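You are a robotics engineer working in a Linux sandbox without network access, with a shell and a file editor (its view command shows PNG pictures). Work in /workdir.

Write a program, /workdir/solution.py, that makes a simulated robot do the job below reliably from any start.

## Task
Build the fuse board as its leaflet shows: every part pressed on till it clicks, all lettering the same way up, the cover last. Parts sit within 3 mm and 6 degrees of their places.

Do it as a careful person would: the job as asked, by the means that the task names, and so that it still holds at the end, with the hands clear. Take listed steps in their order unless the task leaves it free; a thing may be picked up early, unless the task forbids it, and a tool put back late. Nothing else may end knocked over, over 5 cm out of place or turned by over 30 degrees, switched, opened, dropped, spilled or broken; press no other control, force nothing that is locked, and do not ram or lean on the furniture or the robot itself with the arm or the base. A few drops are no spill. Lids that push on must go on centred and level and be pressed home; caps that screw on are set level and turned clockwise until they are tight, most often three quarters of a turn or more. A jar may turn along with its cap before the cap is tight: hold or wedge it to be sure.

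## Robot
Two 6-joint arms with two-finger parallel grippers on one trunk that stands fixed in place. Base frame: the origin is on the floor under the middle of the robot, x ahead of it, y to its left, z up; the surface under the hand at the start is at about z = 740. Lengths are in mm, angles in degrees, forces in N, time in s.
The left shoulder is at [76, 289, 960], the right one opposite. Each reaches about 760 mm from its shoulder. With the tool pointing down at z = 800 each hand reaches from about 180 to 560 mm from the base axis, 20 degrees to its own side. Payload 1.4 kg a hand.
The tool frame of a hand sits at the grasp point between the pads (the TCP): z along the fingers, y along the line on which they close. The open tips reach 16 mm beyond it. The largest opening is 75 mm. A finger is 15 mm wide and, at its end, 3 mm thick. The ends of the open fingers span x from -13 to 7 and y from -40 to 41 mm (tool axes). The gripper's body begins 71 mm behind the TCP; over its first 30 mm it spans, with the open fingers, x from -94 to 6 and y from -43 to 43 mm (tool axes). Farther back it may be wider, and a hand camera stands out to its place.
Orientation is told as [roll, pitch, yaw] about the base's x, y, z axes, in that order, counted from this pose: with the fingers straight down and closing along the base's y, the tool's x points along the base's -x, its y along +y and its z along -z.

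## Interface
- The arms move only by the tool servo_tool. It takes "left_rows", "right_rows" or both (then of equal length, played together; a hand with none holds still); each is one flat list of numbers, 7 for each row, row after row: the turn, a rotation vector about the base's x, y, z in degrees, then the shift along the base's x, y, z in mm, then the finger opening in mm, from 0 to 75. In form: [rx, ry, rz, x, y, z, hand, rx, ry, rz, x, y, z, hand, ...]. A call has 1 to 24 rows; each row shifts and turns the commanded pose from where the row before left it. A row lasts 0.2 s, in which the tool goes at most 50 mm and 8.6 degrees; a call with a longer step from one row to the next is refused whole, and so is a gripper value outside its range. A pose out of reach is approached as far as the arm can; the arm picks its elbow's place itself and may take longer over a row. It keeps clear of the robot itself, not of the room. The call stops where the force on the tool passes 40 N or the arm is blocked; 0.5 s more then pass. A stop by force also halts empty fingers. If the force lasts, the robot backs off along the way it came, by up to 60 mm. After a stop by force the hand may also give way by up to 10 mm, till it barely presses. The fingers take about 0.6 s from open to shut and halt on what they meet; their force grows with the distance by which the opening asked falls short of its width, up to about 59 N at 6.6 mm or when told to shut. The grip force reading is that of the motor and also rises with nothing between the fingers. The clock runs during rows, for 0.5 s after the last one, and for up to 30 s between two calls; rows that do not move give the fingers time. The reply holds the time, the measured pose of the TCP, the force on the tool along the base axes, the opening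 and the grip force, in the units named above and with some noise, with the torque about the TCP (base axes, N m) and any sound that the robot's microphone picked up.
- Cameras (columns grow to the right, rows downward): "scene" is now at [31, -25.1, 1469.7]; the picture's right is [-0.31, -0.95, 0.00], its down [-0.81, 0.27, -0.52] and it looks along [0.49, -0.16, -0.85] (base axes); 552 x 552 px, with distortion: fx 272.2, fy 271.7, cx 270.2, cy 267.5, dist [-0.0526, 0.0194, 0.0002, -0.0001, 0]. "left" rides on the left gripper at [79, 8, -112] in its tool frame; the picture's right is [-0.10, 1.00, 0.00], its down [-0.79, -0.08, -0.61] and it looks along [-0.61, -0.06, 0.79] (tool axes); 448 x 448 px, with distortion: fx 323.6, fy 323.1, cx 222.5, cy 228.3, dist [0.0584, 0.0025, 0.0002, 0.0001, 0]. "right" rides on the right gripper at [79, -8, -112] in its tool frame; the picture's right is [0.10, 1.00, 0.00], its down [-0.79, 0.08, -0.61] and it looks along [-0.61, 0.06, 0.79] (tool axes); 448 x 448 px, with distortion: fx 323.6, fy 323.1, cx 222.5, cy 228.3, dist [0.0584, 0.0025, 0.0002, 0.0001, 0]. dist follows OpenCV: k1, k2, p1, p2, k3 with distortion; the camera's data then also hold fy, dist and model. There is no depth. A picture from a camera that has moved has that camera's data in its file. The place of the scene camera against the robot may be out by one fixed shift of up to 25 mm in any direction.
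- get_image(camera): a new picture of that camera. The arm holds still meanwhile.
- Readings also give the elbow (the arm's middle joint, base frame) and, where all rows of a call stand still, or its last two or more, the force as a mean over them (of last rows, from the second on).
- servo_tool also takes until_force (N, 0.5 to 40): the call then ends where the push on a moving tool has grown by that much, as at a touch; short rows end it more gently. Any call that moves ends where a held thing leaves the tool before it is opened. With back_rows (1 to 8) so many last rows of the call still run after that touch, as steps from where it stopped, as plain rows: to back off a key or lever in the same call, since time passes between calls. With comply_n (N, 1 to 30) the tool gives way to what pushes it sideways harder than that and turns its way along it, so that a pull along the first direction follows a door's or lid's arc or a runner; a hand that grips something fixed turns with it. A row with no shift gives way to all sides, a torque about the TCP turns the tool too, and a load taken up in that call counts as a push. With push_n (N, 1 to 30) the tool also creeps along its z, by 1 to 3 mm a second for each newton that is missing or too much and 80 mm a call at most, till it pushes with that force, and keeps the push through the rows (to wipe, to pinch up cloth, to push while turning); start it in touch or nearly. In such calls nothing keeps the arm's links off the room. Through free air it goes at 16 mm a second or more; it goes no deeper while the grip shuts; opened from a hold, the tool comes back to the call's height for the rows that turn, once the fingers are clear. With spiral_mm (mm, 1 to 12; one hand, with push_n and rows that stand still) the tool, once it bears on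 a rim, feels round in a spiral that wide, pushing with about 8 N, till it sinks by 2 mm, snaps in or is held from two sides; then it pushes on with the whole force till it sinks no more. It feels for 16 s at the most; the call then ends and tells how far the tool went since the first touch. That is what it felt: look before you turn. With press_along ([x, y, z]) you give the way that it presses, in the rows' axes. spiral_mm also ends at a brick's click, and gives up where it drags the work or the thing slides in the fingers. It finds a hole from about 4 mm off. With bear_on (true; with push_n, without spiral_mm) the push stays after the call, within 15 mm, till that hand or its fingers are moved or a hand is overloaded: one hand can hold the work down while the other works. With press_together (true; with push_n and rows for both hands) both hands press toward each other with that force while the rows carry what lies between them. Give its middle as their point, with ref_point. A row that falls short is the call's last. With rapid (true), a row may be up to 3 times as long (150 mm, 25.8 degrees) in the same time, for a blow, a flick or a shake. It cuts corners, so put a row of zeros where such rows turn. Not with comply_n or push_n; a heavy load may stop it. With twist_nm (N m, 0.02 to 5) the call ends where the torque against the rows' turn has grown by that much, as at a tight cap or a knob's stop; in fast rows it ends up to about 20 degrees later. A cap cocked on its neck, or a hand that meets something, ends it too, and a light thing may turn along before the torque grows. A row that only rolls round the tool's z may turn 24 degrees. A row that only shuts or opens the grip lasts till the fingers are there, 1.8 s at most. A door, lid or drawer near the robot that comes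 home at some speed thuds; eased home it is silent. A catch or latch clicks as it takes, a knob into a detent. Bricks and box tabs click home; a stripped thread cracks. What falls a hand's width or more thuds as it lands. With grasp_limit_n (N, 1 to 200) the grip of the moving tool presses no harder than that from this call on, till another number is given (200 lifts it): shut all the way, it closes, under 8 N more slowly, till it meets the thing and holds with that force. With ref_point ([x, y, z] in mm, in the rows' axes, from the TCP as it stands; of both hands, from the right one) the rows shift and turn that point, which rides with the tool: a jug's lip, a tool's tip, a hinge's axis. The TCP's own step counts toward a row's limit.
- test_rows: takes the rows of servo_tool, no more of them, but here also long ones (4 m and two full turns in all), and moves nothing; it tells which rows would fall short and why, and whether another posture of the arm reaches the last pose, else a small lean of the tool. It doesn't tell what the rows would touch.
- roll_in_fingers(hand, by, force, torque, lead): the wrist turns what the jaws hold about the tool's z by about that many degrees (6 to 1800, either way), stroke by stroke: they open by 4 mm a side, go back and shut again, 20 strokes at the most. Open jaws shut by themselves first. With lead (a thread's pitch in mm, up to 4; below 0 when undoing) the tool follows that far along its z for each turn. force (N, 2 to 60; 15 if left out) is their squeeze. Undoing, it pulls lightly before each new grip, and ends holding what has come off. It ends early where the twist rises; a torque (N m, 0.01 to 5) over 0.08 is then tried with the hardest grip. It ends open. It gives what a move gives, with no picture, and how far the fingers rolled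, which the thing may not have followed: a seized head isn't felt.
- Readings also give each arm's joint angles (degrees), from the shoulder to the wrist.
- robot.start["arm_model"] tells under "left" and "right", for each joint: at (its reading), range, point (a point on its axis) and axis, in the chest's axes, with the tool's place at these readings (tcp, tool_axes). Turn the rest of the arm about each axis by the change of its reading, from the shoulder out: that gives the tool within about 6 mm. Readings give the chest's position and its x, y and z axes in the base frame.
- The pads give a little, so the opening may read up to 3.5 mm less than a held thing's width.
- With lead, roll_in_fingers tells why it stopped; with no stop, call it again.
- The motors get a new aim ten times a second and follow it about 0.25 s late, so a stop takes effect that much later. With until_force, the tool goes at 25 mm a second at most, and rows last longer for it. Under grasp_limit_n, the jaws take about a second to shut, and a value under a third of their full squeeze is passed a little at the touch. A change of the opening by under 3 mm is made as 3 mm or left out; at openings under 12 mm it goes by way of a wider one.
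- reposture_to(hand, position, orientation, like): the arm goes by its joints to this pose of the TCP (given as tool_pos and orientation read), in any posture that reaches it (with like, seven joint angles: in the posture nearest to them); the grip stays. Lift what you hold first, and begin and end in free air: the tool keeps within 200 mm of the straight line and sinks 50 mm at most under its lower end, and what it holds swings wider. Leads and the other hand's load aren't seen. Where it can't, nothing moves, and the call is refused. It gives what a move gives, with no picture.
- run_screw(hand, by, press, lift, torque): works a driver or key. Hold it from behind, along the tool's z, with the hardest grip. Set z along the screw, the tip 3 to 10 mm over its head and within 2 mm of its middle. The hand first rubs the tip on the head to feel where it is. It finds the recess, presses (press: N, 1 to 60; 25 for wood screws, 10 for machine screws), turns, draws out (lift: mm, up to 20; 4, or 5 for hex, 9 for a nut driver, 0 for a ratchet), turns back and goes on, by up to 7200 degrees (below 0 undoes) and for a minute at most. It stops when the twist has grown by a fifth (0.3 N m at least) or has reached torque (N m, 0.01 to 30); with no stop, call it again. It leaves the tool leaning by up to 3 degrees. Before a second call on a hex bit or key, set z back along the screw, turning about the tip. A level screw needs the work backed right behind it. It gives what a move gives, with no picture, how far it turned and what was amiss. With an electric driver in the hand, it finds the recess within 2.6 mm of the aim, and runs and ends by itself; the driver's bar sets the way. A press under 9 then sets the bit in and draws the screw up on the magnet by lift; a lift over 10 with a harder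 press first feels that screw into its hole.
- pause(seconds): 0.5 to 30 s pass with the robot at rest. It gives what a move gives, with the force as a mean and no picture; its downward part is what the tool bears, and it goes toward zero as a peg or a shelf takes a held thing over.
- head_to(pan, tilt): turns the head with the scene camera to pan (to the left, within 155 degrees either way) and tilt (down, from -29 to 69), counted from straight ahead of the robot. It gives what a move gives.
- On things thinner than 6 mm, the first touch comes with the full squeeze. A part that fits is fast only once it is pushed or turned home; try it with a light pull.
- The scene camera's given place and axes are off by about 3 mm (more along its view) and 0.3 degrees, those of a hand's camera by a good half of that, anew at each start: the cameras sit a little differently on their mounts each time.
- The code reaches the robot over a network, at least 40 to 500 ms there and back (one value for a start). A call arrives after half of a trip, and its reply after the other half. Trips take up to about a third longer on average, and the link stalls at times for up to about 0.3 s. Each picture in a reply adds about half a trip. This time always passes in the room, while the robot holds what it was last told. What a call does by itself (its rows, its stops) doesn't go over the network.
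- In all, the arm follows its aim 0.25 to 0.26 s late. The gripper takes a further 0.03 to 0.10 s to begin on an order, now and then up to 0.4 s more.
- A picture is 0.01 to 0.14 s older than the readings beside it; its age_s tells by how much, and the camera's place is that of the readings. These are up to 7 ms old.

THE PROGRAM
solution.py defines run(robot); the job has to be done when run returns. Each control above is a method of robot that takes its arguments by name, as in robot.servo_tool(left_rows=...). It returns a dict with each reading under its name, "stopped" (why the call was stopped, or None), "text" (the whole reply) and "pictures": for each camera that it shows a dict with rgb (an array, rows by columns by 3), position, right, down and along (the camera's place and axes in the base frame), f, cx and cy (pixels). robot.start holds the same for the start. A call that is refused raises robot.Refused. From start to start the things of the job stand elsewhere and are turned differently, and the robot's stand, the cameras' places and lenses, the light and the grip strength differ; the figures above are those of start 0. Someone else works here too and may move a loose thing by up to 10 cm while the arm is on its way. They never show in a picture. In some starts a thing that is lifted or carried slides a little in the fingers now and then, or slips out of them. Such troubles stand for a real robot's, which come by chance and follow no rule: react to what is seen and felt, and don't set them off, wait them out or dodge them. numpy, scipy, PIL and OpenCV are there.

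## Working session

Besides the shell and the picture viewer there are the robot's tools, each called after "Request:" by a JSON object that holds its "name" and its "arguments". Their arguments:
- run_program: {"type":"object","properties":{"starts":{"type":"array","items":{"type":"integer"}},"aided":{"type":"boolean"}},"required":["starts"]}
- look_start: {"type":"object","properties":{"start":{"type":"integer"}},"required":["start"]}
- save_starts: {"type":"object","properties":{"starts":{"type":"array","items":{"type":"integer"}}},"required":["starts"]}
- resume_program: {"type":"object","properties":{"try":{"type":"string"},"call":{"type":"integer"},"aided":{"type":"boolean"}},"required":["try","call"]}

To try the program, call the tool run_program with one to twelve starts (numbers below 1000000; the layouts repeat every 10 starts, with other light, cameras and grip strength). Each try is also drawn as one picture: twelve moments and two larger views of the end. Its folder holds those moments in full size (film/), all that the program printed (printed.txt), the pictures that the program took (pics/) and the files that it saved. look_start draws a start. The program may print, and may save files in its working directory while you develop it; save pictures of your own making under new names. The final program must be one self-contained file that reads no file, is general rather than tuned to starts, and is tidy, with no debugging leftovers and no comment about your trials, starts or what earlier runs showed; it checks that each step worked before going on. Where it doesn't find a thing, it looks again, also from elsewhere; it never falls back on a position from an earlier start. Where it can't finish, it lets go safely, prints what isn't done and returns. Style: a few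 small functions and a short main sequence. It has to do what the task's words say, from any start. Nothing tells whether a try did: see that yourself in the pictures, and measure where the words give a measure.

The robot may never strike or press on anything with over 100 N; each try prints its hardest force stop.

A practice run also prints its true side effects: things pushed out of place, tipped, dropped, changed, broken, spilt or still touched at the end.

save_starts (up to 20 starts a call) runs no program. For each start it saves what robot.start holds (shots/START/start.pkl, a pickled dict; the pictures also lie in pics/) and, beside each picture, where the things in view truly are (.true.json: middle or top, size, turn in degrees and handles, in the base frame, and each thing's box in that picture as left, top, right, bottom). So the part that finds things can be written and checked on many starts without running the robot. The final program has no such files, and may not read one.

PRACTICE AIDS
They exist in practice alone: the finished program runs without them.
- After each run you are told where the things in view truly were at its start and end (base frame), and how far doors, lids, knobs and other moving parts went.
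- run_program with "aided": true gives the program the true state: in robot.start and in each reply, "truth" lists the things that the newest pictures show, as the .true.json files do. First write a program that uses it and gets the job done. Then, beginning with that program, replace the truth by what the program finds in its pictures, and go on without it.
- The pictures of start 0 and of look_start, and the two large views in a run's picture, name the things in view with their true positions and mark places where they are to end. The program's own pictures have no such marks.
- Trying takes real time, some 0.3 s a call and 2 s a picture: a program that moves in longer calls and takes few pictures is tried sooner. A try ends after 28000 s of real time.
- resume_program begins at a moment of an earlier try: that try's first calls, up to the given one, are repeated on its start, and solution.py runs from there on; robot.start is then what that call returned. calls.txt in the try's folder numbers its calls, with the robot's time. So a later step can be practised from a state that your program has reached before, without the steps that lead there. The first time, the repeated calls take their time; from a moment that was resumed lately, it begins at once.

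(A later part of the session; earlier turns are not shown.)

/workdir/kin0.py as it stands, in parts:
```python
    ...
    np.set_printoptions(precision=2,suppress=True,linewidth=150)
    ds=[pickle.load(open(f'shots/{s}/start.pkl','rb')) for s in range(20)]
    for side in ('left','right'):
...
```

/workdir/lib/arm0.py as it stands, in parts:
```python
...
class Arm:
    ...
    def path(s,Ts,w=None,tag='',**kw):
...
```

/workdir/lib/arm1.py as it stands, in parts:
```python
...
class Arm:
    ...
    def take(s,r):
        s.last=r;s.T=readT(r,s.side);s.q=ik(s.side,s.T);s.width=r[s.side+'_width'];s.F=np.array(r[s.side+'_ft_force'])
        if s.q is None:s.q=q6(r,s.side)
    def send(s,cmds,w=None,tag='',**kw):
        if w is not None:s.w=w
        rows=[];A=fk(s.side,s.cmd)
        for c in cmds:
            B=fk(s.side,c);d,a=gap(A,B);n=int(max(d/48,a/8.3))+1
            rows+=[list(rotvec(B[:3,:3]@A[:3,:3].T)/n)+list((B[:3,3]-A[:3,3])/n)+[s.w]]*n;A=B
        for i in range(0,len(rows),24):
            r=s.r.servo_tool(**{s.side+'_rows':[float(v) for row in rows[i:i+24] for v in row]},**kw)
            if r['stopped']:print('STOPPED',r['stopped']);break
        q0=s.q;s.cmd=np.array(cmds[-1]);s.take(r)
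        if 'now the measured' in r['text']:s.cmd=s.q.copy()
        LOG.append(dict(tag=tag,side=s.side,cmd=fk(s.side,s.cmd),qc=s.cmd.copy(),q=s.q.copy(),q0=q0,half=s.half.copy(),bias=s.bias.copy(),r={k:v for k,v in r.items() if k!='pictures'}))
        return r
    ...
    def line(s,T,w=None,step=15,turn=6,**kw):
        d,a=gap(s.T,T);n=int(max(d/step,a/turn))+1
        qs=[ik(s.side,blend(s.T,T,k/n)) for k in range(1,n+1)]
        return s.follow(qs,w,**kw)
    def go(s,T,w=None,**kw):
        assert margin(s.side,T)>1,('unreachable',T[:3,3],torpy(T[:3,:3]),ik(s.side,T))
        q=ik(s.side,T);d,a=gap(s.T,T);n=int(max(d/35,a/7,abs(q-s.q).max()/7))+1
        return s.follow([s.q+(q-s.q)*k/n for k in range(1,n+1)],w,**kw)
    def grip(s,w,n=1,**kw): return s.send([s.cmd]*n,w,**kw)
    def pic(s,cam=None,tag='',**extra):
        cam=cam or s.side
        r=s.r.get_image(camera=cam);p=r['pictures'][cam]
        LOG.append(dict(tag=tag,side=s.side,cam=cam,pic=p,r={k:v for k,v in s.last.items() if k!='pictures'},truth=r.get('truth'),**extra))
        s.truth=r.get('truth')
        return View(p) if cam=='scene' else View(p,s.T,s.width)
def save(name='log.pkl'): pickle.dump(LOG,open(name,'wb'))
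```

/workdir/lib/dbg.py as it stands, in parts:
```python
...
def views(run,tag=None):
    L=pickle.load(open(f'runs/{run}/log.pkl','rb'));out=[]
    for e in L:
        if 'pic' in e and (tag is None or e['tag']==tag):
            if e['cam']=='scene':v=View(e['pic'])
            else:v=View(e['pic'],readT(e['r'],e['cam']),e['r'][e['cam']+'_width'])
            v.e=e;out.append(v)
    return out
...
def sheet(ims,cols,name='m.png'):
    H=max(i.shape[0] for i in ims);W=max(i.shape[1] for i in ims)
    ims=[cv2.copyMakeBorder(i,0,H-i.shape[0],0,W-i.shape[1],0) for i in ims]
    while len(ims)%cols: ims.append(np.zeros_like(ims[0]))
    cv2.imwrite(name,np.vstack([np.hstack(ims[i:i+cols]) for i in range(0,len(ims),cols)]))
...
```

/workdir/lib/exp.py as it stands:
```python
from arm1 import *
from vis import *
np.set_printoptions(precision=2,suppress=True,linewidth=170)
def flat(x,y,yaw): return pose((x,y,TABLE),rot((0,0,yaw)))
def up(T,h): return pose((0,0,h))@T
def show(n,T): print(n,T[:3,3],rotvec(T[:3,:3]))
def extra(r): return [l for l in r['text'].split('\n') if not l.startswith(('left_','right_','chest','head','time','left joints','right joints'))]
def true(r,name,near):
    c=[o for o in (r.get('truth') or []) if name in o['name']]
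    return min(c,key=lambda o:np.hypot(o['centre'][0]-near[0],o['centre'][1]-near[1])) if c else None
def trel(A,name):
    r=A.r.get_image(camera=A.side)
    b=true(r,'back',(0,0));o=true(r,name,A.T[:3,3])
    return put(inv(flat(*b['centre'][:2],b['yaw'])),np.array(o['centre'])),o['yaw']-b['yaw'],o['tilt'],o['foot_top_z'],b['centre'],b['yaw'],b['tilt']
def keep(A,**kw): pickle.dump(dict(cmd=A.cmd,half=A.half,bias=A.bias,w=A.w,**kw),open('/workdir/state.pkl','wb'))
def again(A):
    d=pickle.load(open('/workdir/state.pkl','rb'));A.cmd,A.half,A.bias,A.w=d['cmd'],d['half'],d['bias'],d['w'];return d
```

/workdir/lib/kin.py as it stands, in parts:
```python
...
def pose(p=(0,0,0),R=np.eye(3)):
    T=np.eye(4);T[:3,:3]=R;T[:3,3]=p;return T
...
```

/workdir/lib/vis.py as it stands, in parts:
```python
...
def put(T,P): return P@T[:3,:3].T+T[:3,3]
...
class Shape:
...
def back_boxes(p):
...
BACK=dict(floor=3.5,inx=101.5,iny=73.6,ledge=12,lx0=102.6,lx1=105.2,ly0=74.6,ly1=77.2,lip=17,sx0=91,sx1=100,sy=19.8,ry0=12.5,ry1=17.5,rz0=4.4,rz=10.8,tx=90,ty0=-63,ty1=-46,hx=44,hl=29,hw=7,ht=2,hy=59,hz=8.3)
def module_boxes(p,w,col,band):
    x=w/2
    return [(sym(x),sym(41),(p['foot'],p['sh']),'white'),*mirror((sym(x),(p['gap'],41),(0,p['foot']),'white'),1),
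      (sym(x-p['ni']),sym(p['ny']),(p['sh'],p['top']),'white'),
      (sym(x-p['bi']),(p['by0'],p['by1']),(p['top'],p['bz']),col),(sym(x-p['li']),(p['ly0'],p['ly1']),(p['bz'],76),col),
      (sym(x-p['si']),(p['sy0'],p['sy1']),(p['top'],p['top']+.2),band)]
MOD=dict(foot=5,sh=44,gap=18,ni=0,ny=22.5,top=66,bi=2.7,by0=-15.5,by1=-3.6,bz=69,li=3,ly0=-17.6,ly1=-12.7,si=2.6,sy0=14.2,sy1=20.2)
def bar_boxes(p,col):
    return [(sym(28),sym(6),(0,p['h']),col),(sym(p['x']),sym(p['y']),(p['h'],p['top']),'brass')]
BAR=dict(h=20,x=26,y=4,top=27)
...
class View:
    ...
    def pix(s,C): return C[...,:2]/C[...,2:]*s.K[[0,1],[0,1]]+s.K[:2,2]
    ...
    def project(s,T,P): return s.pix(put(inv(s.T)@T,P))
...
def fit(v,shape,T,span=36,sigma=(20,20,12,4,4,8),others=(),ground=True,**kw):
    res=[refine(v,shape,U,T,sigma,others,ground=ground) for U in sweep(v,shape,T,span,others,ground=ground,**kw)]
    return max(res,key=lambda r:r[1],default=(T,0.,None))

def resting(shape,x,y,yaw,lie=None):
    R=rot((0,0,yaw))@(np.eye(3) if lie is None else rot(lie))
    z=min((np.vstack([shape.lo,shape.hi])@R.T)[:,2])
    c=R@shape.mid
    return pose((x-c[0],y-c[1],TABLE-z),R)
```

View /workdir/m.png

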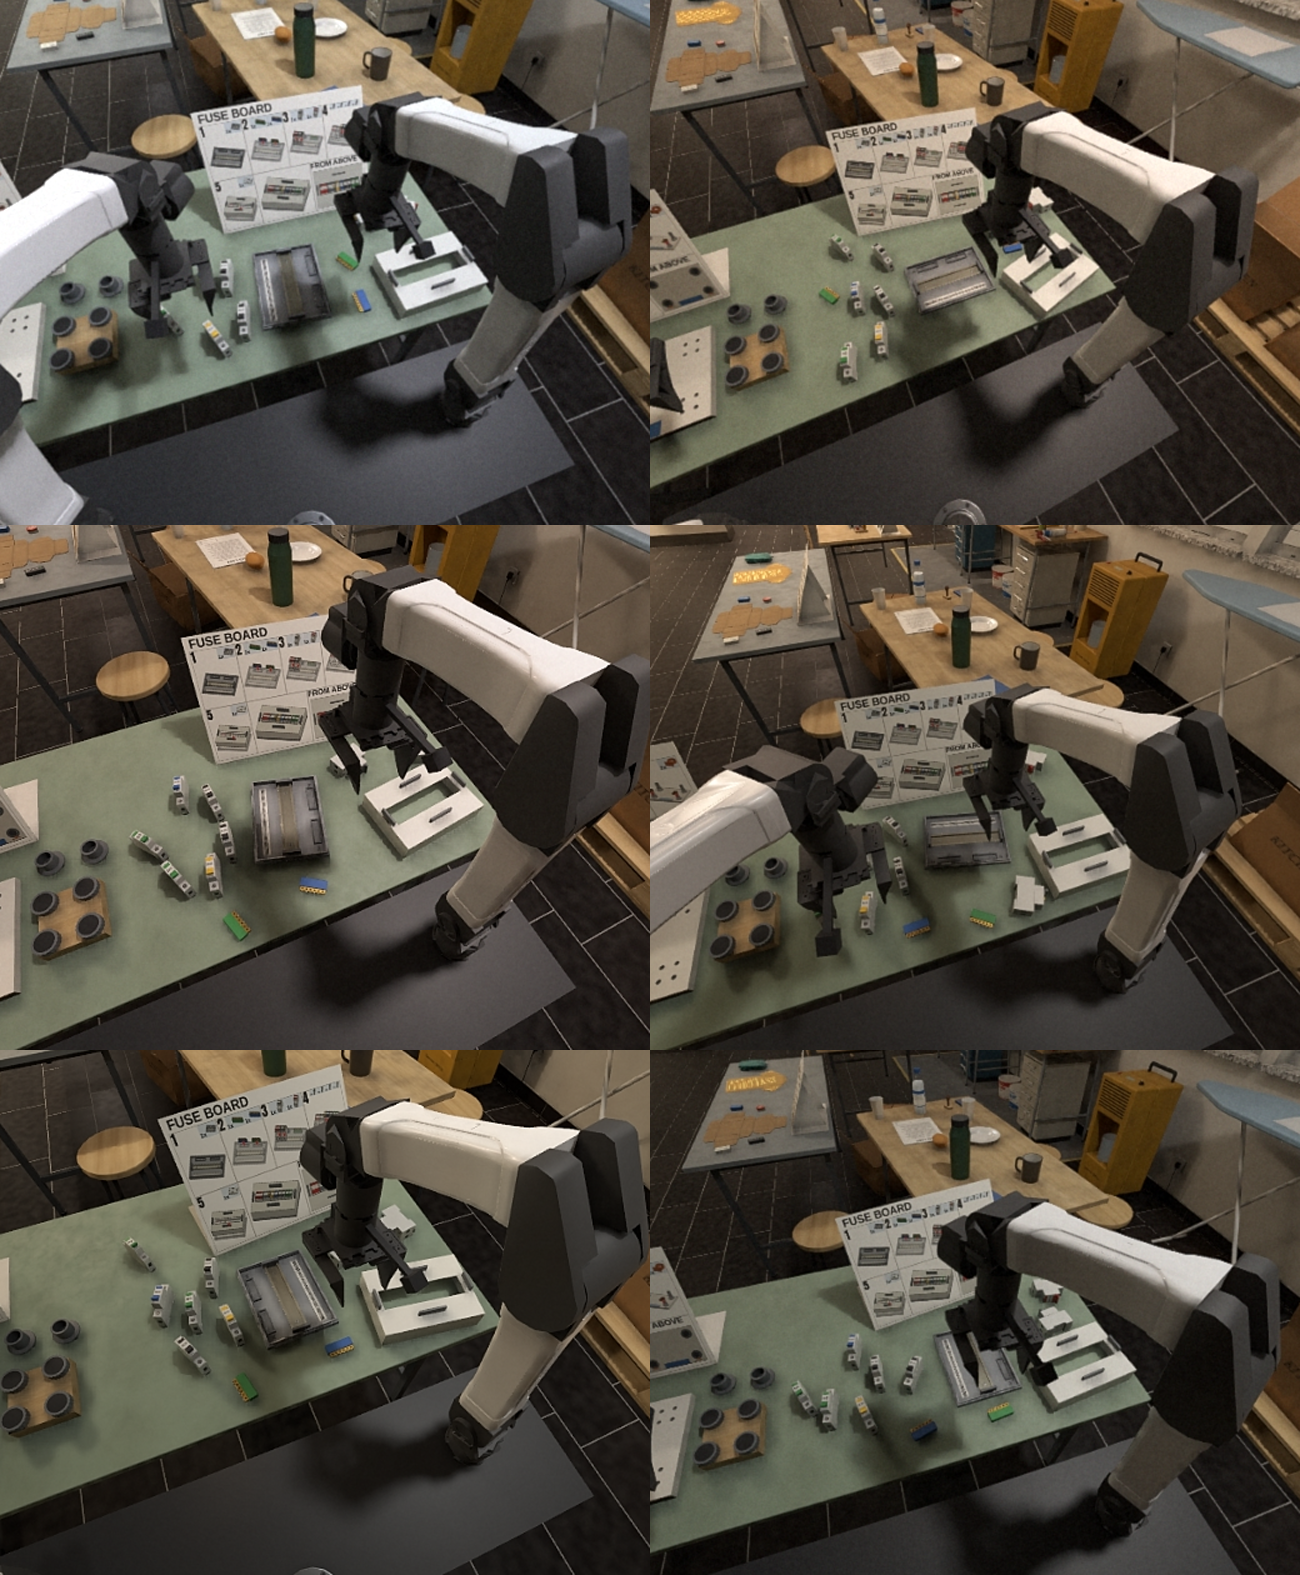

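```bash
cd /workdir; cat > solution.py <<'E'
import sys;sys.path.insert(0,'/workdir/lib')
from exp import *
def run(robot):
  try:
    L=Arm(robot,'left');R=Arm(robot,'right')
    L.go(pose([250,420,1000],rpy(0,0,30)))
    back=Shape(back_boxes(BACK),4)
    B=flat(369,-137,-93)
    G=pose((0,0,21),rpy(0,0,180))
    R.go(up(B@G,110),w=52);R.line(up(B@G,60))
    for h in (25,10):
        v=R.pic(tag='back');B,sc,_=fit(v,back,B,span=30 if h==25 else 6);show('B %.2f'%sc,B)
        R.line(up(B@G,h),step=10)
    R.line(up(B@G,-2),step=5);print(R.T[:3,3],(B@G)[:3,3],R.F)
    r=R.grip(0);print(R.width,R.F,r['right_grip_force'])
    T0=R.T.copy()
    R.line(up(R.T,25));print(R.T[:3,3]-T0[:3,3],R.F,R.cmd-R.q);R.pic(tag='heldback');print(true(dict(truth=R.truth),'back',(0,0)))
    U=pose(T0[:3,3]+(-52,-10,0),rot((0,0,35))@T0[:3,:3])
    R.line(up(U,25));R.line(up(U,-3));R.grip(52);R.line(up(R.T,100));R.pic(tag='back')
    T=pose([350,-250,950],rpy(0,0,20))
    r=robot.reposture_to(hand='right',position=[350.,-250.,950.],orientation=[0.,0.,20.]);R.take(r);print(extra(r),R.T[:3,3],ik('right',T)-R.q,R.F)
    R.cmd=ik('right',T)
    for d in (3,-3,3):
        R.send([ik('right',T)+d]*3);print(R.cmd-R.q,R.F,R.last['right_wrist_torque'],R.last.get('right_mean force'))
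        W=np.r_[R.last['right_mean force'],np.array(R.last['right_wrist_torque'])*1000]
        print('   torque',jac('right',R.q).T@W/1000,'K',jac('right',R.q).T@W/1000/np.radians(R.q-R.cmd))
  finally: save()
E
python3 - <<'E'
import sys;sys.path.insert(0,'/workdir/lib')
from dbg import *
L=pickle.load(open('/workdir/runs/009_start4/log.pkl','rb'))
E=[e for e in L if e['tag']=='press' and 'qc' in e][:-1]
tau=np.array([jac('right',e['q']).T@np.r_[e['r']['right_ft_force'],np.array(e['r']['right_wrist_torque'])*1000]/1000 for e in E]);d=np.radians([e['q']-e['qc'] for e in E])
for j in range(6): print(j,np.polyfit(d[:,j],tau[:,j],1),np.ptp(np.degrees(d[:,j])))
E
```

```text
0 [177.45  -0.31] 0.26826156815773317
1 [83.33  1.93] 7.993134430992917
2 [75.77  0.41] 3.846545929198953
3 [9.98 0.98] 12.974615300540606
4 [54.64 -0.45] 0.45447290237342486
5 [15.23  0.11] 0.6182804435553351
```

Request:
{"name": "run_program", "arguments": {"starts": [4], "aided": true}}

```text
start 4: the program ran to its end; ended at 32 s after 20 calls; force stops 0; side effects: none; picture: runs/014_start4/film.png
truly, at the start (base frame, mm): fuse board back middle [369.0, -137.0, 752.0], turned -93.0 degrees; blue neutral bar middle [230.0, 25.0, 746.0], turned -180.0 degrees; green earth bar middle [481.0, -299.0, 746.0], turned -58.0 degrees; main isolator middle [476.0, -404.0, 758.0], turned -93.0 degrees; fault current breaker middle [518.0, -143.0, 758.0], turned 12.0 degrees; yellow lever breaker middle [274.0, 121.0, 778.0], turned -91.0 degrees; blue lever breaker middle [494.0, 99.0, 778.0], turned -89.0 degrees; black lever breaker middle [480.0, 58.0, 778.0], turned -79.0 degrees; black lever breaker middle [352.0, 43.0, 778.0], turned -53.0 degrees; green lever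 breaker middle [467.0, 153.0, 778.0], turned -66.0 degrees; green lever breaker middle [345.0, 186.0, 778.0], turned -91.0 degrees; fuse board cover middle [301.0, -424.0, 771.0], turned -82.0 degrees; screw foot middle [305.0, 410.0, 766.0], turned -90.0 degrees; screw foot middle [305.0, 330.0, 766.0], turned -90.0 degrees; screw foot middle [385.0, 410.0, 766.0], turned -90.0 degrees; thick pine block middle [345.0, 370.0, 753.0], turned -90.0 degrees
truly, at the end (base frame, mm): fuse board back middle [316.0, -148.0, 752.0], turned -57.0 degrees; blue neutral bar middle [230.0, 25.0, 746.0], turned -180.0 degrees; green earth bar middle [481.0, -299.0, 746.0], turned -58.0 degrees; main isolator middle [476.0, -404.0, 758.0], turned -93.0 degrees; fault current breaker middle [518.0, -143.0, 758.0], turned 12.0 degrees; yellow lever breaker middle [274.0, 121.0, 778.0], turned -91.0 degrees; blue lever breaker middle [494.0, 99.0, 778.0], turned -89.0 degrees; black lever breaker middle [480.0, 58.0, 778.0], turned -79.0 degrees; black lever breaker middle [352.0, 43.0, 778.0], turned -53.0 degrees; green lever breaker middle [467.0, 153.0, 778.0], turned -66.0 degrees; green lever breaker middle [345.0, 186.0, 778.0], turned -91.0 degrees; fuse board cover middle [301.0, -424.0, 771.0], turned -82.0 degrees; screw foot middle [305.0, 410.0, 766.0], turned -90.0 degrees; screw foot middle [305.0, 330.0, 766.0], turned -90.0 degrees; screw foot middle [385.0, 410.0, 766.0], turned -90.0 degrees; thick pine block middle [345.0, 370.0, 753.0], turned -90.0 degrees
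B 0.58 [ 366.31 -142.67  737.28] [ -1.37  -1.58 -95.99]
B 0.46 [ 366.39 -143.5   736.68] [ -1.61  -1.06 -96.17]
[ 369.3 -140.4  759.9] [ 366.55 -142.9   757.67] [-2.1  0.3  7.7]
34.8 [-2.9  1.4  7.7] 51.4
[-1.8  0.  20.2] [-0.8  0.9 -6.7] [-0.28 -2.49 -1.54  2.08 -0.3  -0.87]
{'name': 'fuse board back', 'centre': [367.0, -138.0, 771.0], 'size': [218.0, 162.0, 24.0], 'yaw': -92.0, 'tilt': 1, 'foot_top_z': [758.0, 784.0]}
[] [ 357.3 -256.3  950.8] [ 0.01  1.09 -0.9   2.2  -1.38  4.71] [-6.7 -0.8 -2.7]
[0.6  1.08 0.73 0.76 1.21 1.06] [ 0.2 -0.8  0.9] [0.11, -0.08, 0.07] [0.35, -0.86, 2.12]
   torque [-0.18 -0.64 -0.52  0.01  0.09 -0.12] K [17.05 34.17 40.82 -0.98 -4.51  6.41]
[-0.18 -0.33 -1.67 -1.27 -1.04 -0.63] [-1.3  0.9 -3.1] [-0.1, 0.13, -0.07] [-0.26, 0.89, -2.45]
   torque [ 0.21  0.85  0.75  0.13 -0.07  0.11] K [ 68.2  148.26  25.59   5.77  -4.03   9.55]
[ 0.15  1.66 -0.37  1.4   0.97  0.61] [ 1.2 -1.2  1.7] [0.12, -0.06, 0.09] [0.06, -0.8, 1.48]
   torque [-0.13 -0.46 -0.31  0.05  0.06 -0.13] K [ 49.16  15.7  -48.79  -1.96  -3.29  12.51]
```

```bash
cd /workdir; cat > t.py <<'E'
import sys;sys.path.insert(0,'lib')
from dbg import *
import json
rows={}
for s in range(20):
    st=pickle.load(open(f'shots/{s}/start.pkl','rb'))
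    for cam in ('scene','left','right'):
        v=View(st['pictures'][cam])
        F=cv2.GaussianBlur(v.F,(0,0),1.5)
        g=np.stack(np.meshgrid(np.arange(260,600,6.),np.arange(-500,250,6.),[740.]),-1).reshape(-1,3)
        C=put(inv(v.T),g);uv=v.pix(C[C[:,2]>50]);uv=uv[(uv>5).all(1)&(uv<v.size-5).all(1)].astype(int)
        f=F[uv[:,1],uv[:,0]];f=f[(f[:,1]>.07)&(f[:,1]<.3)]
        if len(f)<100:continue
        m=np.median(f,0);dark=f[f[:,0]<m[0]-.35]
        print(s,cam,'table',m,'sd',1.48*np.median(abs(f-m),0),'shadow',np.median(dark,0)-m if len(dark)>10 else '', 'noise %.3f'%(1.48*np.median(abs((v.F-F)[uv[:,1],uv[:,0],1]))),'f %.0f'%v.K[0,0])
E
python3 t.py | awk 'NR<=36'
```

```text
0 scene table [4.91 0.09 0.  ] sd [0.19 0.01 0.01] shadow [-0.59  0.    0.02] noise 0.011 f 272
0 left table [4.8  0.08 0.05] sd [0.21 0.01 0.02] shadow [-0.62  0.01  0.04] noise 0.009 f 324
0 right table [4.74 0.08 0.03] sd [0.12 0.01 0.01] shadow [-0.75  0.01  0.04] noise 0.008 f 324
1 scene table [4.85 0.11 0.1 ] sd [0.15 0.01 0.01] shadow [-0.62  0.    0.02] noise 0.011 f 240
1 left table [4.8  0.12 0.08] sd [0.04 0.01 0.01] shadow [-1.26 -0.02  0.04] noise 0.017 f 324
1 right table [4.69 0.1  0.1 ] sd [0.28 0.01 0.01] shadow [-0.7   0.    0.04] noise 0.010 f 324
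2 scene table [4.77 0.1  0.03] sd [0.49 0.01 0.01] shadow [-0.72  0.01  0.03] noise 0.008 f 234
2 left table [4.61 0.11 0.04] sd [0.64 0.01 0.02] shadow [-0.71  0.01  0.03] noise 0.007 f 324
2 right table [4.71 0.11 0.02] sd [0.29 0.01 0.01] shadow [-0.91  0.01  0.04] noise 0.007 f 324
3 scene table [4.87 0.09 0.08] sd [0.14 0.01 0.01] shadow [-0.64  0.    0.03] noise 0.008 f 286
3 left table [4.92 0.1  0.11] sd [0.11 0.01 0.01] shadow [-0.61 -0.02  0.04] noise 0.013 f 324
3 right table [4.9  0.09 0.06] sd [0.22 0.01 0.01] shadow [-0.7   0.01  0.04] noise 0.010 f 324
4 scene table [4.82 0.11 0.06] sd [0.15 0.01 0.01] shadow [-0.6  -0.01  0.02] noise 0.008 f 278
4 left table [4.53 0.1  0.06] sd [0.33 0.01 0.02] shadow [-0.57  0.    0.03] noise 0.009 f 324
4 right table [4.73 0.11 0.03] sd [0.15 0.01 0.01] shadow [-0.78 -0.01  0.02] noise 0.006 f 324
5 scene table [4.79 0.1  0.07] sd [0.33 0.01 0.01] shadow [-0.64  0.01  0.04] noise 0.012 f 262
5 left table [4.68 0.1  0.12] sd [0.32 0.01 0.02] shadow [-0.62  0.    0.04] noise 0.011 f 324
5 right table [ 4.86  0.11 -0.05] sd [0.2  0.01 0.01] shadow [-0.83  0.    0.04] noise 0.006 f 324
6 scene table [4.83 0.11 0.03] sd [0.25 0.01 0.01] shadow [-0.66  0.    0.03] noise 0.007 f 253
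6 left table [4.75 0.12 0.06] sd [0.04 0.01 0.01] shadow [-0.9  -0.02  0.03] noise 0.018 f 324
6 right table [4.64 0.11 0.06] sd [0.41 0.01 0.01] shadow [-0.71  0.    0.05] noise 0.009 f 324
7 scene table [4.69 0.12 0.06] sd [0.18 0.01 0.02] shadow [-0.57  0.    0.03] noise 0.007 f 282
7 left table [4.9  0.12 0.06] sd [0.05 0.   0.01] shadow [-0.81  0.    0.03] noise 0.007 f 324
7 right table [4.57 0.14 0.03] sd [0.45 0.02 0.03] shadow [-0.69  0.01  0.05] noise 0.012 f 324
8 scene table [4.83 0.1  0.05] sd [0.16 0.01 0.01] shadow [-0.51 -0.    0.02] noise 0.007 f 241
8 left table [4.64 0.1  0.09] sd [0.33 0.01 0.02] shadow [-0.61  0.01  0.04] noise 0.010 f 324
8 right table [4.91 0.08 0.06] sd [0.1  0.01 0.01] shadow [-0.85  0.    0.04] noise 0.012 f 324
9 scene table [4.81 0.11 0.02] sd [0.32 0.01 0.01] shadow [-0.63  0.01  0.04] noise 0.007 f 304
9 left table [4.59 0.11 0.01] sd [0.54 0.01 0.02] shadow [-0.61  0.01  0.04] noise 0.008 f 324
9 right table [4.62 0.09 0.06] sd [0.49 0.01 0.02] shadow [-0.69  0.01  0.05] noise 0.011 f 324
10 scene table [4.83 0.09 0.07] sd [0.17 0.01 0.01] shadow [-0.64  0.    0.03] noise 0.007 f 277
10 left table [4.76 0.09 0.02] sd [0.1  0.01 0.01] shadow [-0.6  -0.    0.05] noise 0.014 f 324
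10 right table [ 4.7   0.09 -0.  ] sd [0.12 0.01 0.01] shadow [-0.89  0.01  0.05] noise 0.014 f 324
11 scene table [4.71 0.12 0.03] sd [0.2  0.01 0.01] shadow [-0.56  0.    0.03] noise 0.007 f 240
11 left table [4.77 0.13 0.03] sd [0.04 0.   0.  ] shadow [-1.75 -0.04  0.04] noise 0.007 f 324
11 right table [4.72 0.11 0.1 ] sd [0.35 0.01 0.01] shadow [-0.59  0.    0.06] noise 0.006 f 324
```

```bash
cd /workdir; cat > t.py <<'E'
import sys;sys.path.insert(0,'lib')
from dbg import *
V=views('005_start4')
br=Shape(module_boxes(MOD,17.6,'yellow','yellow'),2);rcd=Shape(module_boxes(MOD,35.6,'grey','grey'),2);mn=Shape(module_boxes(MOD,35.6,'red','red'),2)
bb=Shape(bar_boxes(BAR,'blue'),2);gb=Shape(bar_boxes(BAR,'green'),2)
ims=[]
for i,sh,T in [(28,br,flat(274,121,-91)),(30,br,flat(274,121,-91)),(31,br,flat(274,121,-91)),(33,br,flat(274,121,-91)),(19,rcd,resting(rcd,518,-143,192,(0,-90,0))),(20,rcd,resting(rcd,518,-143,192,(0,-90,0))),(21,mn,resting(mn,476,-404,87,(0,-90,0))),(22,mn,resting(mn,476,-404,87,(0,-90,0))),(23,mn,resting(mn,476,-404,87,(0,-90,0))),(14,bb,resting(bb,230,25,-180,(90,0,0))),(15,bb,resting(bb,230,25,-180,(90,0,0))),(18,gb,resting(gb,481,-299,-58,(90,0,0)))]:
    v=V[i];T,sc,_=fit(v,sh,T);c=v.project(T,sh.mid)
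    n=110 if sh in(bb,gb) else 170
    im=cv2.getRectSubPix(v.rgb[...,::-1].copy(),(n,n),tuple(map(float,c)))[::-1,::-1]
    im=(255*(im/np.percentile(im,99.5)).clip(0,1)**.8).astype(np.uint8)
    ims.append(cv2.resize(im,(400,400),interpolation=cv2.INTER_CUBIC))
sheet(ims,4)
E
python3 t.py
```

```text
(no output)
```

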